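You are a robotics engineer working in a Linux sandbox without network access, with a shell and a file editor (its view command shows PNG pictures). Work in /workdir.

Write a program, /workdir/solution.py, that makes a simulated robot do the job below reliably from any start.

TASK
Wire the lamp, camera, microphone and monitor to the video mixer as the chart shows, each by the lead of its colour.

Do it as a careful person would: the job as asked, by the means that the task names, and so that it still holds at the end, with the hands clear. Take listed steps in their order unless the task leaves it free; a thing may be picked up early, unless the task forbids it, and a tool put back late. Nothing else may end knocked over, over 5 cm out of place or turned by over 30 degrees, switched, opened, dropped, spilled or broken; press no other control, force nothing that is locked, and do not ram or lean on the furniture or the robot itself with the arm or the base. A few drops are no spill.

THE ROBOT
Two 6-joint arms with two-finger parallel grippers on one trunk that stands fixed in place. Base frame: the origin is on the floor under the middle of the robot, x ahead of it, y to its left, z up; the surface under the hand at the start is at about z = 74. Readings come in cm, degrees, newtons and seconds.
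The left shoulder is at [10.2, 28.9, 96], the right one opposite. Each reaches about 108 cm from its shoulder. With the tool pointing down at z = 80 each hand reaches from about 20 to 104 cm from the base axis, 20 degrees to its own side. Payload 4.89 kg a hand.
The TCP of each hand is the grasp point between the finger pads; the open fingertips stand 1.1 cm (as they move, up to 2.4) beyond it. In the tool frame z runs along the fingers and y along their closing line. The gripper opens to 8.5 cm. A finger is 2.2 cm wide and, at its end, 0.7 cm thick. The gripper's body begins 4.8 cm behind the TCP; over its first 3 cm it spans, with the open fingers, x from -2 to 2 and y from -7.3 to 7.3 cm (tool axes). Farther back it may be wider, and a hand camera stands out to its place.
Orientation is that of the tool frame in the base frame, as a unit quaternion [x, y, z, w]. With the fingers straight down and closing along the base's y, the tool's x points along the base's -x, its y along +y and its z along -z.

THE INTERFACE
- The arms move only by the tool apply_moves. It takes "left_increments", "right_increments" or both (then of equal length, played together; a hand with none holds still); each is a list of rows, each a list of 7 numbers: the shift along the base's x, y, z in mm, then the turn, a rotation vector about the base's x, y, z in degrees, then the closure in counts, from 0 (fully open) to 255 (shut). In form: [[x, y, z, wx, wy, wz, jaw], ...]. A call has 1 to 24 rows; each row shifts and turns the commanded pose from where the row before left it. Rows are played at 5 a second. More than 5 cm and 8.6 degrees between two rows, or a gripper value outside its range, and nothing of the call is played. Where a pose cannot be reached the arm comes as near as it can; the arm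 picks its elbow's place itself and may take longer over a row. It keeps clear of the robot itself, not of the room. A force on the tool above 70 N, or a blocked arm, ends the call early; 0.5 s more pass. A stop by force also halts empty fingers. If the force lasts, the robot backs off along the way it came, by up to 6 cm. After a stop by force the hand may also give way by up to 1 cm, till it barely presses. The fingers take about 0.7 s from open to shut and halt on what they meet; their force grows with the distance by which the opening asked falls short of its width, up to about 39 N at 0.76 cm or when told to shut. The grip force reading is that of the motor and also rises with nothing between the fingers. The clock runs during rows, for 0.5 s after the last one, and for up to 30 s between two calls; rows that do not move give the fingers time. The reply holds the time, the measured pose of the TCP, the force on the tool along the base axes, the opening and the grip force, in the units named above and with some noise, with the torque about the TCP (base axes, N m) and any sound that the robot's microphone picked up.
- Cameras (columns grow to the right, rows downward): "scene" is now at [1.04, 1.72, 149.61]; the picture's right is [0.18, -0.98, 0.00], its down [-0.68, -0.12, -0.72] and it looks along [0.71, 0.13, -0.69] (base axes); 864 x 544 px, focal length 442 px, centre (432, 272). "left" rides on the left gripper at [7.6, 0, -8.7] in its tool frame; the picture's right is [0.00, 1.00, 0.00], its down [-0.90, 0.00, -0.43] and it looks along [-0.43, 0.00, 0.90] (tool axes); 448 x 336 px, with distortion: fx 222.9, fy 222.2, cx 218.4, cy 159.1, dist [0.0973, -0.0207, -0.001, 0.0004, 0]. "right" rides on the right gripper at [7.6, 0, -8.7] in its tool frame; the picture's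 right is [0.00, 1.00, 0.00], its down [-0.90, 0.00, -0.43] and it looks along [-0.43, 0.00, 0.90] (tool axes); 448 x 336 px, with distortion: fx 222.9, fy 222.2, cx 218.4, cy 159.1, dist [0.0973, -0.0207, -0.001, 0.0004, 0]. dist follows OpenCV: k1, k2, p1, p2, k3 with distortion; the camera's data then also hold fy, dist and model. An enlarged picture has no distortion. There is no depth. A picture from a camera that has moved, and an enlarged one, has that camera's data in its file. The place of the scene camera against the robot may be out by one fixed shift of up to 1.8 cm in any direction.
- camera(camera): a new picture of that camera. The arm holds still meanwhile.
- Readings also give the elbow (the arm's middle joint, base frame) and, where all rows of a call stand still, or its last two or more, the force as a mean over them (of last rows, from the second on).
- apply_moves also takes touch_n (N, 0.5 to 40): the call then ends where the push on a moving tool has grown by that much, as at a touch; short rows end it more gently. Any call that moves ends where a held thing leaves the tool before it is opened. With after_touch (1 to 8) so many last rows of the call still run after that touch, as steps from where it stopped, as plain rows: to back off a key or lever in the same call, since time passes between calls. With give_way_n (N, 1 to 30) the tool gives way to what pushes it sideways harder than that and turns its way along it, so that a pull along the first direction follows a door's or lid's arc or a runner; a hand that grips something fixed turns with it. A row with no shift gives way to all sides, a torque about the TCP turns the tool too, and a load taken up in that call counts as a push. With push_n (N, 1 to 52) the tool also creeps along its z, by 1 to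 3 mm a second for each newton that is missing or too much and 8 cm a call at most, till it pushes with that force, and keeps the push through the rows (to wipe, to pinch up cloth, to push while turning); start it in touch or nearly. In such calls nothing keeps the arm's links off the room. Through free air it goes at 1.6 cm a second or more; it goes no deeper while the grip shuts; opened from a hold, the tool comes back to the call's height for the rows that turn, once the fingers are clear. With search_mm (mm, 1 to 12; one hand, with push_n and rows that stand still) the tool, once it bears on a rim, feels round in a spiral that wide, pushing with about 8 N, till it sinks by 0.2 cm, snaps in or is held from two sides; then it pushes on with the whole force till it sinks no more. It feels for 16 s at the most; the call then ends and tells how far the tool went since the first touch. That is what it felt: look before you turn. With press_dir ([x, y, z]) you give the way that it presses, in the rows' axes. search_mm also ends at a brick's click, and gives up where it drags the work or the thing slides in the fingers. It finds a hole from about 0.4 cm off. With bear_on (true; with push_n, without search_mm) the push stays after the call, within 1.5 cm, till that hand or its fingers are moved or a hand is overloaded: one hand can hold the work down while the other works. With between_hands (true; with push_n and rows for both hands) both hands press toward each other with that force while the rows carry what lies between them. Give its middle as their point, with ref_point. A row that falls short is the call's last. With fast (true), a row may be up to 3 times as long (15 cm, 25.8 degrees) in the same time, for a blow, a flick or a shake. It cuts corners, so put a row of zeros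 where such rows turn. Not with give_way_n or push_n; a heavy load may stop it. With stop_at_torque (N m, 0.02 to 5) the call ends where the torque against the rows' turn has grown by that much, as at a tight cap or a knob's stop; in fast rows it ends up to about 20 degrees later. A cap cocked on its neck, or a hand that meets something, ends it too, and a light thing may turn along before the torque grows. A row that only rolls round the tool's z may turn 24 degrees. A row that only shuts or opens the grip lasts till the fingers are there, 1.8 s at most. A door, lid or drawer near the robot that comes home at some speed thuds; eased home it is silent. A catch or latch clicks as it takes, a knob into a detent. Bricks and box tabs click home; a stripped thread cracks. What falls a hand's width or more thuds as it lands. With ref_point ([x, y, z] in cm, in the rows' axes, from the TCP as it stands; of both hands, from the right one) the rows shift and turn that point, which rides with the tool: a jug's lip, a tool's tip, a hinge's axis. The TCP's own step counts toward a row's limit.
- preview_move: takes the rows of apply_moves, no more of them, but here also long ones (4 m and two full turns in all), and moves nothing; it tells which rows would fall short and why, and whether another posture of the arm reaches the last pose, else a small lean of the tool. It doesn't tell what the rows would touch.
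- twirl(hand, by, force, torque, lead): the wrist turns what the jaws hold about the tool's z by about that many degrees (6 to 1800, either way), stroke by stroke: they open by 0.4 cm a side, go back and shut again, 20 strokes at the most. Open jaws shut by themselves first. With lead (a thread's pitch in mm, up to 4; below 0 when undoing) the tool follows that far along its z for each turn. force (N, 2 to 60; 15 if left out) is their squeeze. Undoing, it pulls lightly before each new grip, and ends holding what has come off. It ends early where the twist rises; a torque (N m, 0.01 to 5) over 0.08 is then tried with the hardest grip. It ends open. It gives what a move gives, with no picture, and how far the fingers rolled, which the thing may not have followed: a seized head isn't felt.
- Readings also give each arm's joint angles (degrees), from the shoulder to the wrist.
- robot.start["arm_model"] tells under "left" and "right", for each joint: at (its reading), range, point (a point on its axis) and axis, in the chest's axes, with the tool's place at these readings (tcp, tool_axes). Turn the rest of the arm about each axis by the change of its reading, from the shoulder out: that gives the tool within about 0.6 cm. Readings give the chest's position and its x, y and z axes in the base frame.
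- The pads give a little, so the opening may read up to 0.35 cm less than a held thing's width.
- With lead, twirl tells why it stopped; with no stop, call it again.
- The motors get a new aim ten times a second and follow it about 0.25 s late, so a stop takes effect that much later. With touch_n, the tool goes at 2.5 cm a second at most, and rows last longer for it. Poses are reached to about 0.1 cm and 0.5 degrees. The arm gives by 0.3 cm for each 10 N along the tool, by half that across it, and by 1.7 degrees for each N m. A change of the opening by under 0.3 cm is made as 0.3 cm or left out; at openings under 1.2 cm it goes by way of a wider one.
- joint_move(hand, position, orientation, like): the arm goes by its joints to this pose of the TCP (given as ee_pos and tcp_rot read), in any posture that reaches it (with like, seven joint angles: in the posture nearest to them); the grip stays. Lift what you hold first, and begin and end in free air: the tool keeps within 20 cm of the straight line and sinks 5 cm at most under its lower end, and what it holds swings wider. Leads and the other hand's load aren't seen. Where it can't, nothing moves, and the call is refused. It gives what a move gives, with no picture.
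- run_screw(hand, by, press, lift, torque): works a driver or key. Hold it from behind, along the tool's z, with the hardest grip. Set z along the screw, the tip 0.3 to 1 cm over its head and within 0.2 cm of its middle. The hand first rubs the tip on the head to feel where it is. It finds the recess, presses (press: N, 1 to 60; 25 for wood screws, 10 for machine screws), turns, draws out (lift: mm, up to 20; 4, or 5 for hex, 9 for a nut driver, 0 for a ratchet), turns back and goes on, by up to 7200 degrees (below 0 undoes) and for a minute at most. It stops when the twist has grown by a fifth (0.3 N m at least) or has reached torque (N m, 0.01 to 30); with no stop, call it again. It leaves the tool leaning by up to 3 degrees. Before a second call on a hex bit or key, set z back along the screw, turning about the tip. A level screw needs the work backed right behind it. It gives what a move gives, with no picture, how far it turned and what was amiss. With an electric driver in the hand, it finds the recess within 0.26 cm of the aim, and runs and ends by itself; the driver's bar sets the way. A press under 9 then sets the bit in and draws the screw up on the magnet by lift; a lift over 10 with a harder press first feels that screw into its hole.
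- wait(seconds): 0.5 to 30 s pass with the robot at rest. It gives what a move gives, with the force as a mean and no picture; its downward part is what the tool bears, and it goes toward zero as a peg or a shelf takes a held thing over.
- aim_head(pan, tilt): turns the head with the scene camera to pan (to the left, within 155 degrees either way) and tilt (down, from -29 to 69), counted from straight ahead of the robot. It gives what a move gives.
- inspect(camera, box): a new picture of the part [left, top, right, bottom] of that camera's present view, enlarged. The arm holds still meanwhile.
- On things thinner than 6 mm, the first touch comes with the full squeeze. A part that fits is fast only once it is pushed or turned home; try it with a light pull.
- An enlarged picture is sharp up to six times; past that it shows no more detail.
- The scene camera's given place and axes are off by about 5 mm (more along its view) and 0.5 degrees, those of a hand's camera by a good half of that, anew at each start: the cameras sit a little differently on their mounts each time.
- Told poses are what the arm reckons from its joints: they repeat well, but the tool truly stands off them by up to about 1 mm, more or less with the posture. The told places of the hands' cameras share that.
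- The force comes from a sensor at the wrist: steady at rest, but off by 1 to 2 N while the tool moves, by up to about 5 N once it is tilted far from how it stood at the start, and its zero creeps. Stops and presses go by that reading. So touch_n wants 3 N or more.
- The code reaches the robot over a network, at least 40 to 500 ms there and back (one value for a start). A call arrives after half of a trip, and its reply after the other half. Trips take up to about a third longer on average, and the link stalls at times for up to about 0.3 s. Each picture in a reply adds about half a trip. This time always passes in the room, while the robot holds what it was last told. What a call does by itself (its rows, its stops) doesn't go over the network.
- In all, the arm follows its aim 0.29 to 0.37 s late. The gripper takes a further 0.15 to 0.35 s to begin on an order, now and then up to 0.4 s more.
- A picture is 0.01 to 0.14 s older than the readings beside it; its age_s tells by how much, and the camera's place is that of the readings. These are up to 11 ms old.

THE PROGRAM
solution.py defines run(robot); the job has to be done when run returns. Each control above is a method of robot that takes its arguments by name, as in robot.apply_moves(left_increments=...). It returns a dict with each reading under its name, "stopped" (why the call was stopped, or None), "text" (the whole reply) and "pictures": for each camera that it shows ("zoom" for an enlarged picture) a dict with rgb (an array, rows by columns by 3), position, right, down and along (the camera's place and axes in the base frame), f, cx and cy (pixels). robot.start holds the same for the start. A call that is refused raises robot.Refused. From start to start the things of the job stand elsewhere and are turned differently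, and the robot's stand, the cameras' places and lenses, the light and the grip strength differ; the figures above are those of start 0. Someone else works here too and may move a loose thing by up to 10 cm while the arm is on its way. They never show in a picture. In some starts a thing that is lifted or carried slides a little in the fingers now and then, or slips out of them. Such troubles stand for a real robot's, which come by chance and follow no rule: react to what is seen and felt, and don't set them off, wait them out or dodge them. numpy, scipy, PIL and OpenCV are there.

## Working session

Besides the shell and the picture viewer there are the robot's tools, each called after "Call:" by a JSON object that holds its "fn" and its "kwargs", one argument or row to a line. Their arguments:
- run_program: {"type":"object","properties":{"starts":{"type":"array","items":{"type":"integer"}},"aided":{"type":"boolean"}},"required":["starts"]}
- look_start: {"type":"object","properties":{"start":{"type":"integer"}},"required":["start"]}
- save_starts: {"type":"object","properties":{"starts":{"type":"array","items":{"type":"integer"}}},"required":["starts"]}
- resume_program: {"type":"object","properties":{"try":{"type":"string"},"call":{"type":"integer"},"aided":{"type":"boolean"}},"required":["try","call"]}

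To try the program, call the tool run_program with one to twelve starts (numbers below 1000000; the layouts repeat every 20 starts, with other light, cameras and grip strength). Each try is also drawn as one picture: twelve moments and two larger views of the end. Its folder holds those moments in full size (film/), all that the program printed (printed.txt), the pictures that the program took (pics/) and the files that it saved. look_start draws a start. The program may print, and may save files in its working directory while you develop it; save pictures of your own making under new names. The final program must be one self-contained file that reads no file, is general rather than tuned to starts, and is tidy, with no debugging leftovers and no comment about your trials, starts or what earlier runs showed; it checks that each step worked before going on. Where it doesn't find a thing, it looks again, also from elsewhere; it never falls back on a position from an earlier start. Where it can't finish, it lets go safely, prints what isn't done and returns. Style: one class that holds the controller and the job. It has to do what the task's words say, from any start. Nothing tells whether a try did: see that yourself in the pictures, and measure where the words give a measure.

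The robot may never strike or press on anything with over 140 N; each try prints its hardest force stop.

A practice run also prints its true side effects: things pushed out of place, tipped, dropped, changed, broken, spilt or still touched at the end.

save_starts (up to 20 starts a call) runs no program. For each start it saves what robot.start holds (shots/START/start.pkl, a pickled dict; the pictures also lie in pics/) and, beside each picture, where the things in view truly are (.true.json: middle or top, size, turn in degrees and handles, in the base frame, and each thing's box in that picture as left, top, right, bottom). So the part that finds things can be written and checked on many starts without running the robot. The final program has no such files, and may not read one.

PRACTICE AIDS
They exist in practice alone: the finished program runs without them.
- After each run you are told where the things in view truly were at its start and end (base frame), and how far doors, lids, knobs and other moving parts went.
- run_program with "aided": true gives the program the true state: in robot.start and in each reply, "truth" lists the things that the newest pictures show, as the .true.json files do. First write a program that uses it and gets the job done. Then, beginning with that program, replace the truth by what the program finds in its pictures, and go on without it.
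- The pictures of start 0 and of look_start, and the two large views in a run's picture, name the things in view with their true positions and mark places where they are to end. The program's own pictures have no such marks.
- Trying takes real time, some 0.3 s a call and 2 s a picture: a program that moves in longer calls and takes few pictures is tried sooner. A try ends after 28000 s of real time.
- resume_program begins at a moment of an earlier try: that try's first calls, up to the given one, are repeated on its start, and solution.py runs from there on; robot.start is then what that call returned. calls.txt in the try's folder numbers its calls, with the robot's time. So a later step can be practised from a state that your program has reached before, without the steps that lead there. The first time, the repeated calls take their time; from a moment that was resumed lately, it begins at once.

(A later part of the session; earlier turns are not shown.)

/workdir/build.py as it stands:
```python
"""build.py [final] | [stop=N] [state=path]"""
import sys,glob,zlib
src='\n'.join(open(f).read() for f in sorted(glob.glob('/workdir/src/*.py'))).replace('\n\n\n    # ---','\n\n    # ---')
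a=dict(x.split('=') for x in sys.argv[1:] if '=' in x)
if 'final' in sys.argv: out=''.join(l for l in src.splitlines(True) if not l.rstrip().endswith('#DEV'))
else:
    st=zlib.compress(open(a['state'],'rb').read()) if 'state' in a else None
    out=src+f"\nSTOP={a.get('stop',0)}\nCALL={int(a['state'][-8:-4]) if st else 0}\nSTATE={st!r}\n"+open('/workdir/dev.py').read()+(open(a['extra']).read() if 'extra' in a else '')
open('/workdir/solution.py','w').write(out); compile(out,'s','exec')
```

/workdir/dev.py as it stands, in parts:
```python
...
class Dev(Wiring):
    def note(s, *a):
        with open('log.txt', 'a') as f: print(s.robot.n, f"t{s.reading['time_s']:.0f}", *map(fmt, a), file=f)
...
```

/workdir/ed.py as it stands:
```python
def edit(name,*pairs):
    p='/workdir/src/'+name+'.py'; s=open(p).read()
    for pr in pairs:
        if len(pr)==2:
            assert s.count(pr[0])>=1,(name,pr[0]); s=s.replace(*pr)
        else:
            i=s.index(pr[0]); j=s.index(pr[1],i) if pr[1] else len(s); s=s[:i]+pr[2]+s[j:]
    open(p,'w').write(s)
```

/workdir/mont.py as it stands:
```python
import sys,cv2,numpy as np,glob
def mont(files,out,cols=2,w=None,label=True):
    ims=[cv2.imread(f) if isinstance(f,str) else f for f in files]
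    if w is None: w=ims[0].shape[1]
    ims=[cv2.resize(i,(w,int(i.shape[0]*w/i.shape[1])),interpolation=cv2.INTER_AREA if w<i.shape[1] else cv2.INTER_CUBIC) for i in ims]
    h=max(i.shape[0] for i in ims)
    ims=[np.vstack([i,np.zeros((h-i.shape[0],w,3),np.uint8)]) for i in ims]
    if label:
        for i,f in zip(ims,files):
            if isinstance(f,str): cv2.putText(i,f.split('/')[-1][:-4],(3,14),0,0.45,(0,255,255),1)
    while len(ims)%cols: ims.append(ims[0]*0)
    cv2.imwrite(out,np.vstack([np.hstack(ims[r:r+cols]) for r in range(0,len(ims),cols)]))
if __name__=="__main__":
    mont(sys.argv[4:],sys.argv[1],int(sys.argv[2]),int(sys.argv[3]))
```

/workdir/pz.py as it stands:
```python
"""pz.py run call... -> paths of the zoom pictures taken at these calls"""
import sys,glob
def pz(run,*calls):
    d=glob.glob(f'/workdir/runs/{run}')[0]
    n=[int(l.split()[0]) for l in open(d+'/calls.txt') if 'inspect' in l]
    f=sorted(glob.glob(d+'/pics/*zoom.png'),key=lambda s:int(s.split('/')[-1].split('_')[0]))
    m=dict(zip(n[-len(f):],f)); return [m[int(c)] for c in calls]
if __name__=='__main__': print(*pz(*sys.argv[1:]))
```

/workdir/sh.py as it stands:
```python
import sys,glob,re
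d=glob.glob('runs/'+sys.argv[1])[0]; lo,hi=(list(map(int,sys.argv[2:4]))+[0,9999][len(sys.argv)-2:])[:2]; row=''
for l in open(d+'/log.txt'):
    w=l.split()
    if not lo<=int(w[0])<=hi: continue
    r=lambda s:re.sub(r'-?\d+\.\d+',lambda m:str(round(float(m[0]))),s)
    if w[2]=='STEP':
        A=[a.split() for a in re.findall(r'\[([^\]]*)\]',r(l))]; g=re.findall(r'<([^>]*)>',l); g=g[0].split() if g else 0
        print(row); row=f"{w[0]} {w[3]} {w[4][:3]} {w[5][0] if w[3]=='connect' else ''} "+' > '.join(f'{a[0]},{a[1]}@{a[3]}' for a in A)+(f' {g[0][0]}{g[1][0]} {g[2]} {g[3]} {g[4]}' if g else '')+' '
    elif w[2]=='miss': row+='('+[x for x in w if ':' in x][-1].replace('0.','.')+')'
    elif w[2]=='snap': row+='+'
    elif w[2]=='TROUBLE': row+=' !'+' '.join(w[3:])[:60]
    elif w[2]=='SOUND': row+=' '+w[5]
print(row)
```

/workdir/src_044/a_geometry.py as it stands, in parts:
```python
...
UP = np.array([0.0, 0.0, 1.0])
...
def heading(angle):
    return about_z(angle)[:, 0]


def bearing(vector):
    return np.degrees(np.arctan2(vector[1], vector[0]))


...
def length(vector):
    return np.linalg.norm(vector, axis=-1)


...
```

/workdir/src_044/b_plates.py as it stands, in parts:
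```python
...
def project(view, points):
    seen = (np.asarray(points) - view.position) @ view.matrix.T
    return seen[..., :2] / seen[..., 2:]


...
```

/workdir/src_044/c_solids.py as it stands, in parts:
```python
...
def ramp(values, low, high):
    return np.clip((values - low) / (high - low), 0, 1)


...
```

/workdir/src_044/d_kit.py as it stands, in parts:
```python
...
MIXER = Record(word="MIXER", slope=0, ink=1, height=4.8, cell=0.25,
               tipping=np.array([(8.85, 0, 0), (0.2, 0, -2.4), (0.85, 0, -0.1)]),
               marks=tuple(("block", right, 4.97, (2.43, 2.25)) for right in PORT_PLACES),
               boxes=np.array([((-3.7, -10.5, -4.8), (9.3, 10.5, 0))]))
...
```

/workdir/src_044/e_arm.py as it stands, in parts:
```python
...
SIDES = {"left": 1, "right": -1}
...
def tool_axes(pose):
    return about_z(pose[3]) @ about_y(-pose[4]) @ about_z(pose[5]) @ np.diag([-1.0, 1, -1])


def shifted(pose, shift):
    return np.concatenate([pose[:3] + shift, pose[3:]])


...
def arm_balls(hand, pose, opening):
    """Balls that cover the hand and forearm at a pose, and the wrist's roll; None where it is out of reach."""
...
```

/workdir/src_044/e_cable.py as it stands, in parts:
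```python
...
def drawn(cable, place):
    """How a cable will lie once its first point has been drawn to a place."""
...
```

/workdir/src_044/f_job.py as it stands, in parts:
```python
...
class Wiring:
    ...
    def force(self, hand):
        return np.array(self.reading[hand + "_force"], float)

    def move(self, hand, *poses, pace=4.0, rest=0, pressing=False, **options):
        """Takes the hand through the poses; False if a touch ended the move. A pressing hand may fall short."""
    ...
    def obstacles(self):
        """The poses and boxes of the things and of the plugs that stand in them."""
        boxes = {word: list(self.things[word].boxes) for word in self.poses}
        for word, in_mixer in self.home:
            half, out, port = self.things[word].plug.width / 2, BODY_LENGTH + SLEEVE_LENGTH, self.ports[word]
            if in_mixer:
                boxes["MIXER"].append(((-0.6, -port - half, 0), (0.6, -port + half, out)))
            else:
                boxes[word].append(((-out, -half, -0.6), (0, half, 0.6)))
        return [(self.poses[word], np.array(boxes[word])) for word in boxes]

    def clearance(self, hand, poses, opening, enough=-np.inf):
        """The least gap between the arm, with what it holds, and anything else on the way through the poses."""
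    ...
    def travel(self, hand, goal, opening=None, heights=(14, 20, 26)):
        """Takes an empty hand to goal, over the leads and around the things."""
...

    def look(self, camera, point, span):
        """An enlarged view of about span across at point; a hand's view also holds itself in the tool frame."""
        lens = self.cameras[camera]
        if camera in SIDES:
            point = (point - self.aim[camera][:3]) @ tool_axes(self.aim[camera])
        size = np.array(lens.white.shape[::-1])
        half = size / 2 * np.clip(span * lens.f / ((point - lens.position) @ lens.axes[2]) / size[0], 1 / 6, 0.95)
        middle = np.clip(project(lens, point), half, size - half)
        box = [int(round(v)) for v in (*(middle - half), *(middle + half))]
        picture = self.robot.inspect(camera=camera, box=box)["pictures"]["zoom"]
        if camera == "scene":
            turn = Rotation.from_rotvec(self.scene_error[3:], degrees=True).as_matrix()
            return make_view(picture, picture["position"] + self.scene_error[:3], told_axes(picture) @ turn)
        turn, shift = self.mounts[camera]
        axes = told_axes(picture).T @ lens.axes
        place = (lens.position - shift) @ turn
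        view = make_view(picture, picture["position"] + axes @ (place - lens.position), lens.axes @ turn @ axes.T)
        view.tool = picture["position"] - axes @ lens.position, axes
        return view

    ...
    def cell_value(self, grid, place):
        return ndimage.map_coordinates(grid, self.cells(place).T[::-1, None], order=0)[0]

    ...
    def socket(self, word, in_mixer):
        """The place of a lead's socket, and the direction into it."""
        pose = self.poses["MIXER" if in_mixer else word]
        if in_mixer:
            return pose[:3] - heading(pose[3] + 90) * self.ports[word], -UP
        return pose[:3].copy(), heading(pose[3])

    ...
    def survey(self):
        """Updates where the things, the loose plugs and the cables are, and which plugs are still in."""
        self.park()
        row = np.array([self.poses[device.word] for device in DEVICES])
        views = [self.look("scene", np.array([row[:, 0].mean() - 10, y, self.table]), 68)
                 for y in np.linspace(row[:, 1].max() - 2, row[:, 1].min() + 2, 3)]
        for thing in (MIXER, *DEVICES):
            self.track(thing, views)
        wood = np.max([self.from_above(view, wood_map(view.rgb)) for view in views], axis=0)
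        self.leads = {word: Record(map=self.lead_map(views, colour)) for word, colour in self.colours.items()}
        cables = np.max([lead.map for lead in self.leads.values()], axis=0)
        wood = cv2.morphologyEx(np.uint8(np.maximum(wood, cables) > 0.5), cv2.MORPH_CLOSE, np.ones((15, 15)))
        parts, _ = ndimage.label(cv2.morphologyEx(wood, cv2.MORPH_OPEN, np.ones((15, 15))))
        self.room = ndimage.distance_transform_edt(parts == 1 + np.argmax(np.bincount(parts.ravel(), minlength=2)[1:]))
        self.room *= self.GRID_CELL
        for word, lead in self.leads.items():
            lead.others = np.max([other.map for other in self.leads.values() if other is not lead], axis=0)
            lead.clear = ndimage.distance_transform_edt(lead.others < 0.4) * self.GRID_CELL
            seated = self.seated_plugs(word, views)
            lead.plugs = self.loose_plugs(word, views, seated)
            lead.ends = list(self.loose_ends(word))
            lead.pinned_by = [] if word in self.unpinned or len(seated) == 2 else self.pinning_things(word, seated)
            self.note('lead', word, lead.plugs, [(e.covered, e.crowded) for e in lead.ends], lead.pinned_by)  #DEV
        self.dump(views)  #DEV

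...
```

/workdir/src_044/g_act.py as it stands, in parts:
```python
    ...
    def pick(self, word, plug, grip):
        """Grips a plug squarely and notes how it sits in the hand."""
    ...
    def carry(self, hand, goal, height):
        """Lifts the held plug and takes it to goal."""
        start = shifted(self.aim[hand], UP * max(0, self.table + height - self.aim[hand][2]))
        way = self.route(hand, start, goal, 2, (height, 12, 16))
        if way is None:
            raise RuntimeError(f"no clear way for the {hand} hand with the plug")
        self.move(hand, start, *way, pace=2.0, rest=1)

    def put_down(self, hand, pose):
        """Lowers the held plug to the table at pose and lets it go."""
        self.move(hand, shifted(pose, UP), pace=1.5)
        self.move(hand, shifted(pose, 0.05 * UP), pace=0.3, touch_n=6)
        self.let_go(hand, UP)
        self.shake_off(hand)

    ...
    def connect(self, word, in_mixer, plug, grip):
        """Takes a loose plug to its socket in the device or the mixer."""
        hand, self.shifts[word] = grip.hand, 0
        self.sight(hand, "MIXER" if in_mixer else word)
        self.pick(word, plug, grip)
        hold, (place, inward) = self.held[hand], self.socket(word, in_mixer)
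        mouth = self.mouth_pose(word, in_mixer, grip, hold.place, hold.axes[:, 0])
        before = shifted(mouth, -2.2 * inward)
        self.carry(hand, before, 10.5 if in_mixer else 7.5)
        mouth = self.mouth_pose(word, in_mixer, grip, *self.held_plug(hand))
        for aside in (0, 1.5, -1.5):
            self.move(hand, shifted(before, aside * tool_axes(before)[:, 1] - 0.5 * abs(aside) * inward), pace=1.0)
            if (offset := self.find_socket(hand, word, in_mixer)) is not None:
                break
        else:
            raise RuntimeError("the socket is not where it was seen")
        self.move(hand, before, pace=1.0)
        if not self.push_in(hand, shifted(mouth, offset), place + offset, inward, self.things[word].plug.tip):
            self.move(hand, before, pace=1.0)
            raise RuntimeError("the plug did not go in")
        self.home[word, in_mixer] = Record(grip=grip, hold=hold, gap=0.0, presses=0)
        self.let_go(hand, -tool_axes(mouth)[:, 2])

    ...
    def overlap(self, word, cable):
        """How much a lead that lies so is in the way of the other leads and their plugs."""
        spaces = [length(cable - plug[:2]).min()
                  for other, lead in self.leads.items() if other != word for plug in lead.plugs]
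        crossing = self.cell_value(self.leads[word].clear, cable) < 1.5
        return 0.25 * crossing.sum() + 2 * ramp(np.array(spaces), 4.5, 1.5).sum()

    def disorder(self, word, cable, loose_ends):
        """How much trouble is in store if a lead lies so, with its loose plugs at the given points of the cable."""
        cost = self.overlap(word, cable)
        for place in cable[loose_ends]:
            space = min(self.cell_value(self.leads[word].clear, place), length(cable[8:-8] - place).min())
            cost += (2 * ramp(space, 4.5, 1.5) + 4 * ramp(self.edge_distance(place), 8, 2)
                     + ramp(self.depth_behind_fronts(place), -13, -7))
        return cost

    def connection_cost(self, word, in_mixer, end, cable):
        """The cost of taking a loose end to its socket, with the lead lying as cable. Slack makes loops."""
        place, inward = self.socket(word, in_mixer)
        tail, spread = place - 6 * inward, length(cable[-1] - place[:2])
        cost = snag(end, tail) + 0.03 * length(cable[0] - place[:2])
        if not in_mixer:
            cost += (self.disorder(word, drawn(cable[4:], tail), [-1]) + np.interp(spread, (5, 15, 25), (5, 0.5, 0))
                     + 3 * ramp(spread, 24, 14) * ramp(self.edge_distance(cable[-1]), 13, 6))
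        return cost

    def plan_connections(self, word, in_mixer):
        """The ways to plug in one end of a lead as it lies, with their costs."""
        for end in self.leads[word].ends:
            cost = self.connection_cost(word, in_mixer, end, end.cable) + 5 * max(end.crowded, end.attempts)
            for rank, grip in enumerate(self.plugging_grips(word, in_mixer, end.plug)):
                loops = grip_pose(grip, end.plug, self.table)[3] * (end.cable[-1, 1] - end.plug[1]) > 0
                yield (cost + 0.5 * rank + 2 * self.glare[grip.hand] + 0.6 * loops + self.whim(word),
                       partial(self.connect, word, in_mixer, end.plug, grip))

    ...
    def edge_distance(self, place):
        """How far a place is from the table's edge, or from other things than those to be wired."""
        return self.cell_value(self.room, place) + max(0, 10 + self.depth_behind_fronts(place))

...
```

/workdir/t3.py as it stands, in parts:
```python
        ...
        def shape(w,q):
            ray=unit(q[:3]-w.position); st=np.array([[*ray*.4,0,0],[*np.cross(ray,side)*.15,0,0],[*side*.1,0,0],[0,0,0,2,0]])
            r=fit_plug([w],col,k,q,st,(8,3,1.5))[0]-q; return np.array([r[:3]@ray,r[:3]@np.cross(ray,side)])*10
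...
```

View /workdir/my/a.png

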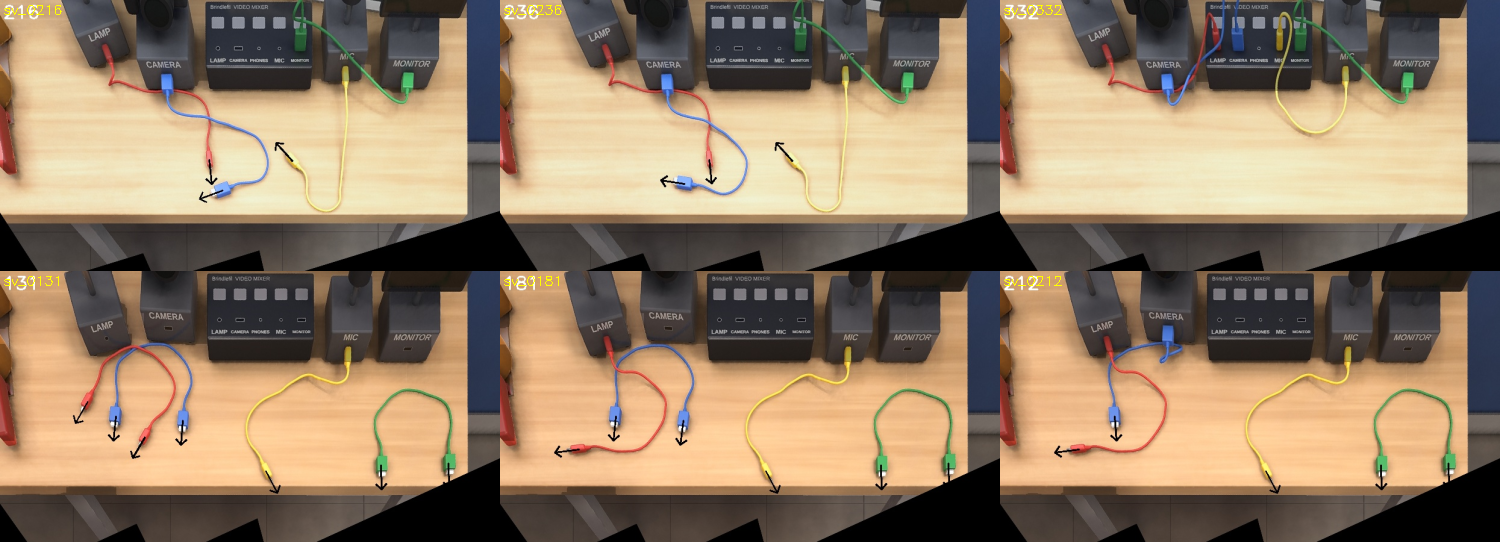

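```bash
cd /workdir && python - <<'E'
from ed import edit
edit('f_job',
("    def look(self, camera, point, span):","        box = [int",'''    def look(self, camera, points, span=0):
        """An enlarged view of a point or several, at least span across; a hand's view also holds the tool's frame."""
        lens, points = self.cameras[camera], np.atleast_2d(points)
        if camera in SIDES:
            points = (points - self.aim[camera][:3]) @ tool_axes(self.aim[camera])
        size, pixels = np.array(lens.white.shape[::-1]), project(lens, points)
        share = span * lens.f / ((points[0] - lens.position) @ lens.axes[2]) / size[0]
        half = size / 2 * np.clip(max(share, *np.ptp(pixels, axis=0) / size), 1 / 6, 0.95)
        middle = np.clip((pixels.min(axis=0) + pixels.max(axis=0)) / 2, half, size - half)
'''),
("        views = [self.look(\"scene\", np.array([row[:, 0].mean() - 10","        for thing in (MIXER",'''        xs, ys = row[:, 0].mean() + np.array([-31, 9]), np.linspace(row[:, 1].max() + 20, row[:, 1].min() - 17, 4)
        views = [self.look("scene", list(product(xs, (left + 2, right - 2), [self.table])))
                 for left, right in zip(ys, ys[1:])]
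'''))
edit('g_act',
("    def disorder(self",'''    def lane(self, word):
        """Points under the plug in a device's socket, and under its cable till that reaches the table."""
        place, inward = self.socket(word, False)
        return (place - np.outer(range(8), inward))[:, :2]

    def hooks(self, word, cable):
        """How surely a lead that lies so runs under the plug of another device, or will do so."""
        return sum(ramp(length(cable[:, None] - self.lane(other)).min(), 2, 0.8) * (1 if (other, False) in self.home else 0.4)
                   for other in self.leads if other != word)

    def disorder(self'''),
("        return 0.25 * crossing.sum() + 2 * ramp(np.array(spaces), 4.5, 1.5).sum()",
 "        return 0.25 * crossing.sum() + 2 * ramp(np.array(spaces), 4.5, 1.5).sum() + 2.5 * self.hooks(word, cable)"),
("        if not in_mixer:\n            cost += (self.disorder","    def plan_connections",'''        if in_mixer:
            return cost + 7 * self.hooks(word, cable)
        return (cost + self.disorder(word, drawn(cable[4:], tail), [-1]) + np.interp(spread, (5, 15, 25), (5, 0.5, 0))
                + 3 * ramp(spread, 24, 14) * ramp(self.edge_distance(cable[-1]), 13, 6)
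                + 2 * ramp(self.cell_value(self.leads[word].clear, self.lane(word)).min(), 1.5, 0.5))

'''),
("        self.carry(hand, before, 10.5 if in_mixer else 7.5)\n",'''        if in_mixer:
            self.carry_unstrained(hand, before, 2 + 0.5 * self.setbacks[word])
        else:
            self.carry(hand, before, 7.5)
'''),
("    def put_down(self",'''    def carry_unstrained(self, hand, goal, limit):
        """Carries the held plug over the mixer, feeling on the last stretch whether its cable has caught."""
        near = shifted(goal, 5 * heading(bearing(self.lane(self.held[hand].word)[-1] - goal[:2])))
        if self.clearance(hand, [near, goal], 2) < 0.5:
            near = shifted(goal, (-5, 0, 0))
        self.carry(hand, near, 10.5)
        slack = self.force(hand)
        if not self.move(hand, goal, pace=1.0, rest=1, touch_n=limit + 2) or length(self.force(hand) - slack) > limit:
            raise RuntimeError("the cable has caught on something")
        self.note('tension', length(self.force(hand) - slack))  #DEV

    def put_down(self'''))
E
cat mock.py t36.py; awk '$1>=459&&$1<=478' runs/044_start420/log.txt | grep -vE "lead|options" | cut -c1-150;  awk '$1>=470&&$1<=475' runs/044_start420/moves.txt | cut -c1-100
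```

```text
"""mock.py cachefile... : plays the planner against its own cable model"""
from cl import *
def redraw(w,C,order):
    M={}
    for k in order:
        m=np.zeros(w.room.shape,np.uint8); c=C[k]; line(w,m,c,255,3)
        P=[]
        for e,(a,b) in enumerate(((c[0],c[3]),(c[-1],c[-4]))):
            p=np.array([*a,w.table+.6,bearing(a-b)%360,0]); wd=w.things[k].plug.width/2
            cv2.fillConvexPoly(m,np.int32(w.cells(p[:3]+np.array([(-1.5,-wd,0),(1.5,-wd,0),(1.5,wd,0),(-1.5,wd,0)])@plug_axes(p).T)),255)
            if e==0 or (k,False) not in w.home: P.append(p)
        if (k,True) in w.home: m[:]=0; P=[]
        m=np.float32(m)/255
        for o in M: M[o]*=1-m
        M[k]=m; w.leads[k]=Record(plugs=P,pinned_by=[])
    for k,l in w.leads.items(): l.map=M[k]
    for k,l in w.leads.items():
        l.others=np.max([o.map for o in w.leads.values() if o is not l],axis=0); l.clear=cv2.distanceTransform(np.uint8(l.others<.4),cv2.DIST_L2,5)*w.GRID_CELL
    for k,l in w.leads.items(): l.ends=list(w.loose_ends(k))
def play(f):
    w=cload(f); ims=[]; C={}; order=list(w.leads); txt=[]
    order.sort(key=lambda k:-any(e.covered is not None for e in w.leads[k].ends))
    for k,l in w.leads.items(): C[k]=l.ends[0].cable
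    notes=[]; w.note=lambda *a:notes.append(' '.join(a[1:]))
    for step in range(16):
        t=time.time(); a=w.next_step()
        if a is None: break
        k=a.args[0]; n=a.func.__name__; im=canvas(w); l=w.leads[k]
        if n not in ('connect','shift'): txt.append(n); break
        plug=a.args[2 if n=='connect' else 1]; e=[e for e in l.ends if e.plug is plug][0]
        if n=='connect':
            place,inward=w.socket(k,a.args[1]); w.home[k,a.args[1]]=Record(gap=0,presses=0); w.shifts[k]=0; goal=place
            if not a.args[1]: C[k]=np.vstack([(place-np.outer((2,3,4,5),inward))[:,:2],drawn(e.cable[4:],place-6*inward)])[::-1]
        else: goal=a.args[3]; C[k]=drawn(e.cable,goal)
        if e.covered is None: order.remove(k); order.append(k)
        cv2.arrowedLine(im,tuple(w.cells(plug).astype(int)),tuple(w.cells(goal).astype(int)),(255,255,255),1,tipLength=.1)
        best=min(float(x.split(':')[1]) for x in notes[-1].split())
        txt.append(f"{'M' if n=='connect' and a.args[1] else n[0]}{k[:3]}:{best}"); ims.append(crop(w,im,txt[-1]))
        if '-v' in sys.argv: print(notes[-1],round(time.time()-t,1))
        redraw(w,C,order)
    print(w.name,*txt); return ims
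if __name__=='__main__':
    ims=[]
    for a in sys.argv[1:]:
        if a[0]!='-': ims+=play(glob.glob(f'cache/*{a}*')[0])
    sheet(ims,4,scale=.6)
from mock import *
done=set(); ims={}
for f in sorted(glob.glob('cache/*.z'),key=lambda f:(-int(f[6:9]),f)):
    n=int(f.split('start')[1][:3])%20
    if n in done or n%2!=int(sys.argv[1]): continue
    D=pickle.loads(zlib.decompress(open(f,'rb').read()))
    if all(not l['pinned_by'] and len(l['plugs'])+((k,False) in D['home'])==2 for k,l in D['leads'].items()):
        done.add(n); print(n,end=' '); sheet(play(f),4,f'my/mock{n}.png',.6)
459 t823 weak plug CAMERA [81 29.66 74.65 176.93 0] 0.25
459 t823 weak plug MIC [84.03 6.7 74.65 248.64 0] 0.31
459 t823 weak plug MIC [85.84 9.14 74.65 70.79 0] 0.42
459 t823 weak plug MIC [98.63 69.94 74.65 289.26 0] 0.23
459 t823 weak plug MIC [85.05 68.78 74.65 254.38 0] 0.14
459 t823 STEP connect MIC True [73.09 5.36 74.65 184.83 0] <left True 34 0.15 0 0>
461 t833 sight MIXER [91.26 10.4 78.85 -6.84] [-0.03 0.03 0 -0.02] 0.67
465 t838 pick MIC <left True 34 0.15 0 0> [0.04 -0.07 0 0.03 0] propped [-0 -0 -0.05 0.05 -0.61] 0.00 0.43
471 t847 held 1.20 [0.05 0 0 0 0] 0.48 [-0.13 0 2.59] [-1 0.6 1]
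471 t847 TROUBLE no clear way for the left hand with the plug
475 t851 fingers 0
470 l [74.5 5.4 76.8 4.9 -34 0] dev [0.05 -0.03 0.04] [0.2 -0.1 0] F [-1 1 1]
472 l [74.5 5.4 77.1 4.9 -34 0] dev [-0.07 -0.06 -0.07] [0.2 -0.1 0] F [0 1 1]
473 l [74.5 5.4 77.1 4.9 -34 0] dev [0.03 0.07 0.01] [-0.3 -0.3 -0.1] F [-1 1 1]
474 l [74.5 5.4 82.1 4.9 -34 0] dev [-0.01 -0.07 -0.01] [0 0.5 0] F [-0 1 1]
```

```bash
cd /workdir && python - <<'E'
from ed import edit
edit('g_act',
("    def carry_unstrained(self","    def put_down(self",""),
('''        if in_mixer:
            self.carry_unstrained(hand, before, 2 + 0.5 * self.setbacks[word])
        else:
            self.carry(hand, before, 7.5)
''',"        self.carry(hand, before, 10.5 if in_mixer else 7.5)\n"),
("        start = shifted(self.aim[hand], UP * max(0, self.table + height - self.aim[hand][2]))\n",
 """        start = shifted(self.aim[hand], UP * max(0, self.table + height - self.aim[hand][2]))
        if arm_balls(hand, start, 2) is None:
            start = shifted(self.aim[hand], 3 * UP)
"""),
("        self.pick(word, plug, grip)\n","        unloaded = self.unloaded_force(hand, 90 - grip.lean) if in_mixer else None\n        self.pick(word, plug, grip)\n"),
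("        self.move(hand, before, pace=1.0)\n        if not self.push_in","""        self.move(hand, before, pace=1.0, rest=3)
        if in_mixer: self.note('tension', length(self.force(hand) - unloaded))  #DEV
        if in_mixer and length(self.force(hand) - unloaded) > 2.8 + self.setbacks[word]:
            raise RuntimeError("the cable has caught on something")
        if not self.push_in"""),
("    def connect(self",'''    def unloaded_force(self, hand, lean):
        """What the wrist's sensor reads with the empty hand leaning toward the mixer."""
        mixer = self.poses["MIXER"]
        self.travel(hand, np.array([*(mixer[:3] + (-10, 0, 13)), mixer[3], lean, 0]))
        self.move(hand, rest=3)
        return self.force(hand)

    def connect(self'''))
E
ls runs/044_start387/state*; python plan.py 044_start387:127 044_start387:208 044_start387:374 044_start417:162 044_start417:232; (python t36.py 0 > /tmp/m0 & python t36.py 1 > /tmp/m1; wait; cat /tmp/m0 /tmp/m1)
```

```text
runs/044_start387/state_0048.pkl
runs/044_start387/state_0092.pkl
runs/044_start387/state_0126.pkl
runs/044_start387/state_0157.pkl
runs/044_start387/state_0177.pkl
runs/044_start387/state_0208.pkl
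runs/044_start387/state_0228.pkl
runs/044_start387/state_0259.pkl
runs/044_start387/state_0291.pkl
runs/044_start387/state_0311.pkl
runs/044_start387/state_0342.pkl
runs/044_start387/state_0374.pkl
runs/044_start387/state_0404.pkl
4 384_0092 cLAM:1.5 cCAM:4.0 cMIC:4.9 sMIC:9.0 sMON:11.6 cMON:2.0 MMON:1.6 MLAM:1.8 MCAM:1.0 sMIC:4.1 MMIC:0.8
6 386_0059 cMON:1.8 sLAM:3.9 cMIC:4.3 sLAM:6.2 cLAM:4.2 sCAM:9.2 cCAM:6.3 MMON:1.1 sMIC:9.0 MLAM:14.1 MCAM:0.8 MMIC:0.8
8 388_0168 sMIC:-0.4 cLAM:1.5 cMIC:3.3 cCAM:3.6 MLAM:1.2 MMON:2.0 MMIC:0.9 MCAM:1.0
10 390_0059 cLAM:1.2 cMON:2.0 cMIC:2.7 cCAM:1.5 MMON:1.2 MLAM:1.6 MMIC:0.8 MCAM:0.9
12 392_0091 cMIC:1.5 cMON:2.2 sCAM:3.4 cCAM:1.4 cLAM:4.3 MMON:1.3 sLAM:2.9 MLAM:2.1 MMIC:0.8 MCAM:1.4
14 394_0060 sMON:-1.0 sCAM:-0.9 cLAM:1.7 cMON:2.6 cMIC:1.8 sCAM:4.7 cCAM:1.8 MMON:1.4 MLAM:1.5 MMIC:0.8 MCAM:1.8
16 396_0059 cLAM:1.1 cMON:3.3 cCAM:3.4 cMIC:5.6 MLAM:1.5 sMON:11.9 MMON:2.1 MCAM:1.5 MMIC:1.6
2 362_0058 sMIC:2.3 cMIC:1.2 cMON:2.8 cLAM:3.1 cCAM:4.7 MMON:1.4 MLAM:8.1 MMIC:0.8 MCAM:0.9
18 378_0030 cLAM:2.0 cMON:2.5 sMIC:3.4 cCAM:3.6 cMIC:9.5 MLAM:1.6 sMIC:3.5 sMON:4.7 MMON:1.9 MCAM:1.4 MMIC:1.4
0 340_0095 cMON:2.6 cLAM:3.0 cCAM:3.0 cMIC:4.9 MLAM:1.7 MMON:14.6 MMIC:0.8 MCAM:1.8
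3 383_0060 cCAM:0.6 cMON:2.1 cMIC:1.6 cLAM:3.3 MLAM:1.4 MMON:1.8 MCAM:0.8 MMIC:1.5
9 389_0030 cMON:2.1 cMIC:2.2 sLAM:3.2 cLAM:1.7 cCAM:1.8 MMON:1.2 MLAM:2.1 MCAM:1.5 sMIC:2.3 MMIC:1.6
5 365_0058 sCAM:1.8 cMON:1.9 cLAM:2.3 cCAM:3.6 cMIC:1.6 MMON:1.1 MLAM:2.0 MCAM:1.0 MMIC:1.5
11 371_0030 sCAM:-0.3 cCAM:1.4 sMIC:2.6 cMIC:2.7 sLAM:2.9 cLAM:1.9 cMON:3.6 MLAM:2.1 sMIC:5.1 MMON:1.1 MCAM:0.8 MMIC:1.5
13 373_0057 cLAM:2.6 sMIC:2.6 cCAM:2.8 cMON:4.0 cMIC:4.8 MLAM:1.5 sMON:12.2 MMON:7.1 MCAM:1.0 MMIC:1.5
15 375_0147 sCAM:-3.0 cCAM:1.8 cLAM:1.9 cMON:3.0 sCAM:7.0 cMIC:6.7 MLAM:1.3 sMON:4.9 MMON:2.2 MCAM:1.0 MMIC:1.0
19 379_0030 cMON:1.7 cLAM:2.1 cCAM:2.3 cMIC:1.1 MMON:1.2 MLAM:1.3 MCAM:1.4 MMIC:1.4
7 327_0072 cMIC:2.4 cMON:2.9 sLAM:4.8 sLAM:3.7 cCAM:3.3 cLAM:5.7 MLAM:1.2 MMON:1.9 MMIC:1.0 sCAM:3.4 MCAM:1.4
17 357_0034 cMIC:1.7 cMON:2.8 cCAM:6.9 sCAM:4.8 cLAM:11.9 MMON:1.7 sCAM:8.1 MLAM:11.7 MMIC:1.3 MCAM:2.1Traceback (most recent call last):
  File "/workdir/plan.py", line 15, in <module>
    w=load(*a.split(':')); t=time.time(); s=w.next_step()
  File "/workdir/plan.py", line 7, in load
    w=Wiring.__new__(Wiring); w.unpinned=set(); w.attempts=[]; w.glare=Counter(); w.shifts=Counter(); w.freeings=Counter(); w.tugs=Counter(); vars(w).update(pickle.load(open(f,"rb"))); w.home=w.home if isinstance(w.home,dict) else {k:Record(gap=0,presses=9) for k in w.home}; w.things={t.word:t for t in (CHART,MIXER,*DEVICES)}
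                                                                                                                                                                         ~~~~^^^^^^^^
FileNotFoundError: [Errno 2] No such file or directory: 'runs/044_start387/state_0127.pkl'
```

```bash
cd /workdir && python - <<'E'
from ed import edit
edit('g_act',
("    def hooks(self","    def disorder(self",'''    def hooks(self, word, cable):
        """How surely a lead that lies so runs under another device's plug, by a way too long for it."""
        own, port, risk = self.lane(word)[4], self.socket(word, True)[0][:2], 0
        for other in self.leads.keys() - {word}:
            lane = self.lane(other)
            way = length(lane[2] - own) + np.hypot(length(port - lane[2]), 10)
            risk += (ramp(length(cable[:, None] - lane).min(), 2, 0.8) * np.interp(way, (27, 35), (0.2, 1))
                     * (1 if (other, False) in self.home else 0.6))
        return risk

'''),
("                + 2 * ramp(self.cell_value(self.leads[word].clear, self.lane(word)).min(), 1.5, 0.5))",
 "                + 2.5 * ramp(self.cell_value(self.leads[word].clear, self.lane(word)).min(), 1.5, 0.5))"))
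E
python plan.py 044_start387:126 044_start387:177 044_start387:208 044_start387:259 044_start387:374; python build.py state=runs/044_start387/state_0374.pkl
```

```text
044_start387:126 3.1 shift (LAMP, [67.53 36.12 74.6 150.9 0], <left True 0 0.20 0 0>, [59.11 43.19 76.6 -40 -0 0]) [] []
044_start387:177 2.3 connect (CAMERA, False, [63.65 16.18 74.6 172.45 0], <left False 20 0.15 0 0>) [] []
044_start387:208 1.1 shift (MONITOR, [54.82 -38.75 74.6 181.66 0], <right True 0 0.20 0 0>, [56.21 -30.87 76.6 -100 -0 0]) [] []
044_start387:259 1.4 connect (LAMP, True, [57.68 37.85 74.6 96.59 0], <left True 34 0.15 0 0>) [] []
044_start387:374 0.2 shift (CAMERA, [64.51 30.41 74.6 183.51 0], <left True 0 0.20 0 0>, [61.38 12.69 76.6 80 -0 0]) [] []
```

Call:
{"fn": "resume_program", "kwargs": {
  "try": "044_start387",
  "call": 374
}}

```text
start 387: the program ran to its end; ended at 872 s after 57 calls; force stops 0; side effects: none; picture: runs/045_start387/film.png
truly, at the start (base frame, cm): red lead middle [72.8, 25.1, 74.4]; red plug middle [67.6, 36.1, 74.6], turned -119.0 degrees; red plug middle [60.3, 24.2, 74.6], turned -120.0 degrees; blue lead middle [74.4, 22.4, 74.3]; blue plug middle [64.6, 30.3, 74.6], turned -96.0 degrees; blue plug middle [63.8, 16.3, 74.6], turned -95.0 degrees; yellow lead middle [78.5, -7.9, 74.3]; yellow plug middle [68.3, -15.2, 74.6], turned -89.0 degrees; yellow plug middle [67.9, -1.2, 74.6], turned -89.0 degrees; green lead middle [64.9, -31.4, 74.3]; green plug middle [54.9, -38.7, 74.6], turned -88.0 degrees; green plug middle [54.5, -24.7, 74.6], turned -88.0 degrees; desk microphone middle [81.5, -17.1, 84.0], turned -90.0 degrees; field monitor middle [81.5, -29.0, 83.0], turned -90.0 degrees; video lamp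 middle [83.4, 32.6, 84.2], turned -75.0 degrees
truly, at the end (base frame, cm): red lead middle [78.3, 17.0, 78.1]; red plug middle [76.5, 30.8, 77.0], turned 105.0 degrees; red plug middle [79.6, 8.5, 80.3], turned -90.0 degrees; blue lead middle [76.3, 15.6, 78.9]; blue plug middle [79.6, 4.5, 80.4], turned -90.0 degrees; blue plug middle [78.5, 18.9, 77.0], turned 87.0 degrees; yellow lead middle [76.9, -8.3, 80.1]; yellow plug middle [74.7, -17.0, 77.0], turned 90.0 degrees; yellow plug middle [79.7, -3.5, 80.1], turned -90.0 degrees; green lead middle [72.0, -18.2, 78.8]; green plug middle [79.7, -7.5, 80.3], turned -91.0 degrees; green plug middle [74.4, -29.0, 77.0], turned 90.0 degrees; brown carton right bottom flap middle [61.5, 76.5, 74.6], turned to -0.0 degrees (shut 90.0, open 0.0); brown carton back bottom flap middle [61.1, 80.0, 75.3], turned to 0.0 degrees (shut 90.0, open 0.0)
truly, parts that move: brown carton right bottom flap turns from 90 (shut) to 0 (open) degrees: -0 at the start, -0 to -0 on the way, -0 at the end; brown carton back bottom flap turns from 90 (shut) to 0 (open) degrees: 0 at the start, 0 to 0 on the way, 0 at the end
All four leads are plugged in.
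```

```bash
cd /workdir && python sh.py 045_start387; grep -E "tension|track" runs/045_start387/log.txt; python mont.py my/a.png 3 500 runs/045_start387/sv*
```

```text
378 shift CAM  65,30@184 > 61,13@80 lT 0 0.20 0 
398 connect CAM T 61,13@251 lT 34 0.15 0 +
417 t850 tension 0.36
```

View /workdir/my/a.png

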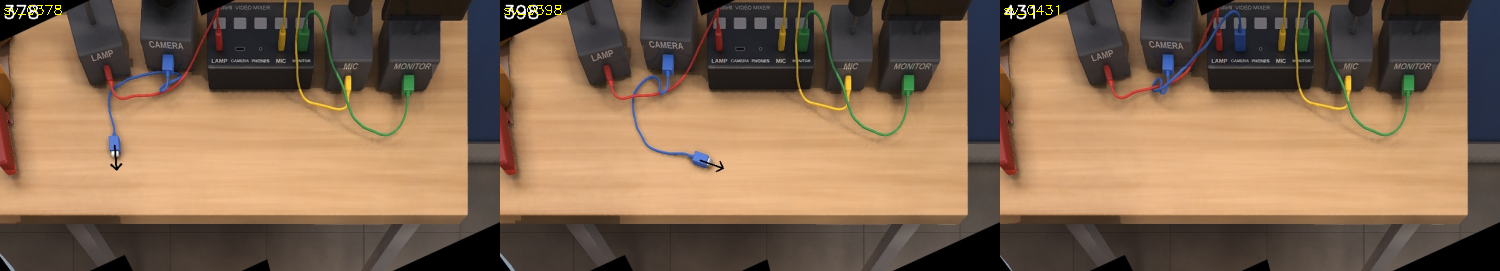

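```bash
cd /workdir && cat > ins.py <<'E'
import sys,glob,re
d=glob.glob('runs/'+sys.argv[1])[0]; row=''; miss=False
for l in list(open(d+'/log.txt'))+['0 0 STEP x x x']:
    w=l.split()
    if w[2] in('mixer','mount'): print(*w[2:])
    if w[2]=='STEP':
        if miss or (row and len(sys.argv)>2): print(row)
        row=f"{w[0]} {w[4][:3]}{w[5][0]} {re.findall('<(.)',l)[0]}" if w[3]=='connect' else ''; miss=False
    elif not row: pass
    elif w[2]=='pick': row+=' prop'+re.findall(r'\[.*?\]',l)[1]
    elif w[2]=='held': row+=f' {w[0]} w{w[3]} '+re.findall(r'\[.*?\]',l)[1]
    elif w[2]=='slide': row+=' sl'+w[3]+','+w[5]+'] '+w[-1]
    elif w[2]=='socket': row+=' so'+re.findall(r'\[.*?\]',l)[0]
    elif w[2]=='try': row+=f' |{w[3]},{w[4]},{float(w[5]):.0f}'
    elif w[2]=='miss': row+=' '+' '.join([x for x in w if ':' in x][:6]).replace('0.','.'); miss=True
    elif w[2]=='snap': row+=' OK'
E
python ins.py 044_start425;  python ins.py 044_start420
```

```text
mount left [0.07 -0.04 0.33] 0.38 0.23
mixer [81.6 5.05 78.77 0.82] 0.83
mount right [0.01 -0.06 0.07] 0.39 0.13
106 MONF r prop[0.07 -0.02 0.05 0.13 0.91] 119 w2.08 [-0.33 -0 2.43] sl[0.01,0.01] 0.29 so[-0 0.04 0.04] |0,0,0 .21:9 .41:12 .47:17 .51:20 .74:22 1.05:19
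311 MONF r prop[0.02 -0 -0.02 0.01 0.07] 324 w2.08 [-0.33 -0 2.44] sl[-0,-0.01] 0.42 so[-0 0.04 0] |0,0,0 .19:9 |0,2,0 OK
344 LAMT l prop[0.01 0.02 -0.08 -0.08 -0.31] 356 w1.21 [-0.12 -0 2.5] sl[0.12,0] 0.36 so[0.12 -0.12 0] |0,0,0 .11:8 .11:11 |0,2,0 .12:8 .13:11 |0,-2,-0 .13:8 .14:11 |0,4,0 OK
389 MONT r prop[0 -0.01 0.11 -0.13 1.6] 401 w2.08 [-0.16 0 2.59] sl[0.03,-0] 0.49 so[0.16 -0.08 0] |0,0,0 .14:6 .18:10 |0,2,0 -.07:12 |0,-2,-0 OK
480 CAMT l prop[-0.01 0 0.1 -0.05 -1.32] 492 w2.08 [-0.14 0 2.58] sl[-0.02,-0] 0.42 so[0.08 -0.12 0] |0,0,0 .06:9 |0,2,0 OK
mount left [-0.14 -0.01 0.01] 0.34 0.26
mixer [91.27 10.4 78.85 -6.71] 0.81
mount right [-0.07 0.13 -0.01] 0.40 0.01
113 MONF r prop[-0.16 0.01 -0.18 -0.1 0.27] 126 w2.08 [-0.15 -0 2.32] sl[0.01,0.02] 0.31 so[0 0.04 -0.08] |0,0,0 .17:10 |0,2,0 OK
323 LAMT l prop[0.01 -0 0.2 -0.23 -2.83] 335 w1.20 [0.03 -0 2.47] sl[-0.01,0] 0.31 so[-0.03 0.12 0] |0,0,0 .32:4 .34:7 .37:10 .40:14 .42:16 |0,2,0 .33:2 .37:7 .40:11 .42:14 |0,-2,-0 .33:4 .34:7 .36:10 |0,4,0 .32:3 .36:6 .39:10 .41:13 |0,-4,-0 .32:4 .34:7 .35:10 |1.60,0,0 .33:3 .36:7 .38:11 |-1.60,0,0 .34:2 .37:6 .39:10 |0,6,0 .34:3 .36:6 .38:9 |0,-6,-0 .45:0 .46:5 .51:7 .50:9 .52:14 .53:17
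479 CAMT l prop[0 -0 -0.18 -0.12 0.86] 491 w2.08 [-0.12 -0 2.55] sl[-0.01,0] 0.39 so[-0.03 0.12 0] |0,0,0 .15:6 .19:8 |0,2,0 .02:9 |0,-2,-0 -.06:10 |0,4,0 .00:10 |0,-4,-0 -.08:10 |1.60,0,0 -.07:8 |-1.60,0,0 OK
```

```bash
cd /workdir && grep -E "^(11[0-9]|12[0-9]|35[0-9]|36[01]) .*(pick|held|slide|socket)" runs/044_start425/log.txt | cut -c1-140; python mont.py my/a.png 4 370 $(python pz.py 044_start425 $(grep -E "^(11[0-9]|12[0-9]|35[0-9]|36[01]) .*(pick|held|slide|socket)" runs/044_start425/log.txt | cut -d' ' -f1)) $(python pz.py 044_start420 $(grep -E "^(32[4-9]|33[0-9]|34[01]) .*(pick|held|slide|socket)" runs/044_start420/log.txt | cut -d' ' -f1))
```

```text
113 t206 pick MONITOR <right False 20 0.15 0 0> [0.14 -0.1 0 0.43 0] propped [0.07 -0.02 0.05 0.13 0.91] 0.00 0.45
119 t214 held 2.08 [-0.1 0.02 0 0 0] 0.34 [-0.33 -0 2.43] [1.3 -0.1 -0.2]
122 t221 slide [0.01 0 0.01 0 0] 0.29
124 t222 socket MONITOR False [-0 0.04 0.04] 0.85
350 t632 pick LAMP <left True 34 0.15 0 0> [0.21 0.06 0 0.39 0] propped [0.01 0.02 -0.08 -0.08 -0.31] 0.00 0.46
356 t641 held 1.21 [-0.01 -0.07 0 0 0] 0.42 [-0.12 -0 2.5] [-0.9 -0.3 0.8]
359 t651 slide [0.12 0 0 0 0] 0.36
361 t652 socket LAMP True [0.12 -0.12 0] 0.84
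```

View /workdir/my/a.png

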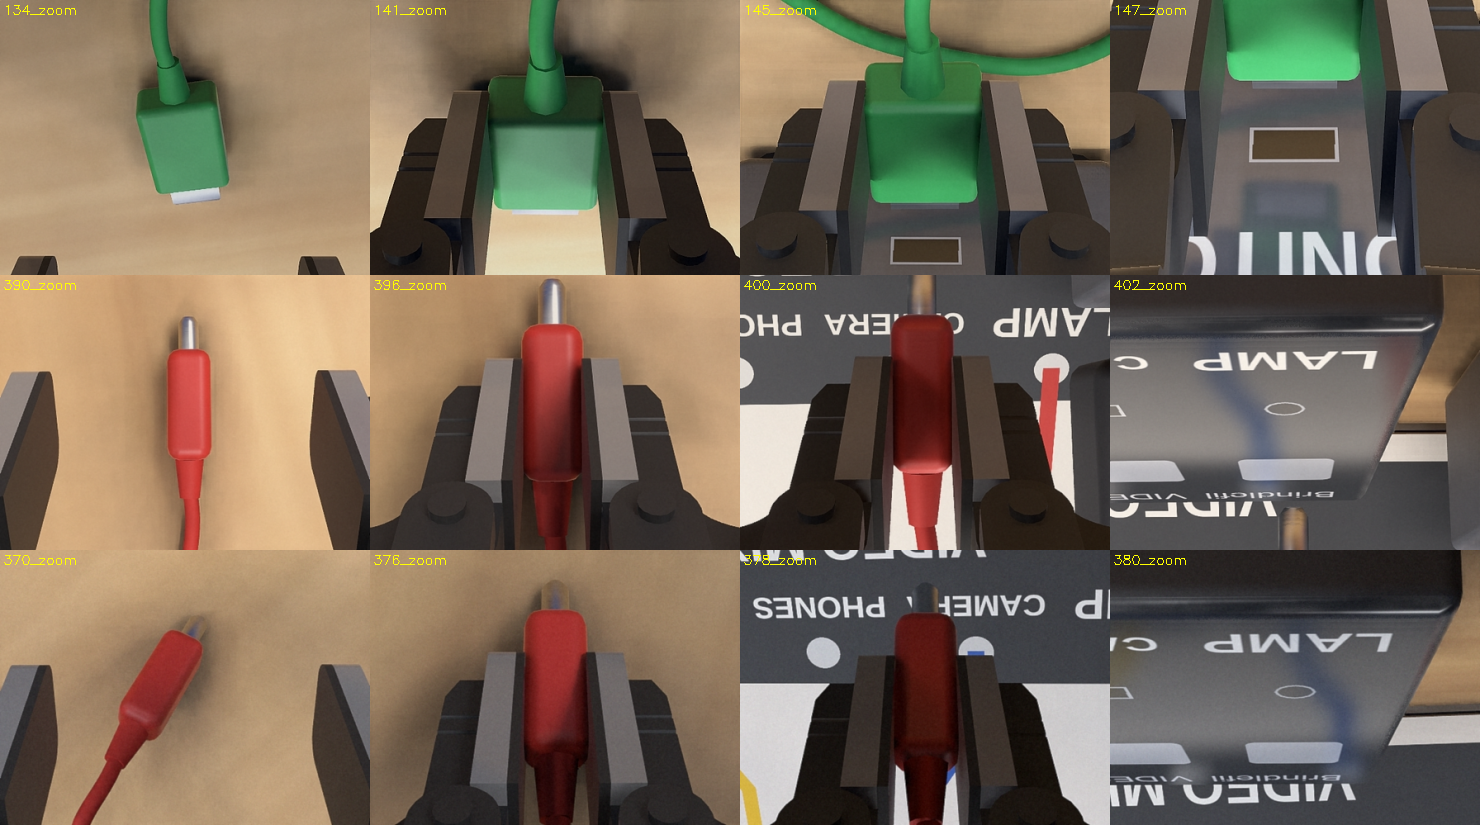

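```bash
cd /workdir && python build.py && wc -l solution.py src/*.py && cp -r src src_046
```

```text
  1826 solution.py
    62 src/a_geometry.py
   183 src/b_plates.py
   122 src/c_solids.py
    50 src/d_kit.py
   134 src/e_arm.py
    34 src/e_cable.py
   539 src/f_job.py
   636 src/g_act.py
  3586 total
```

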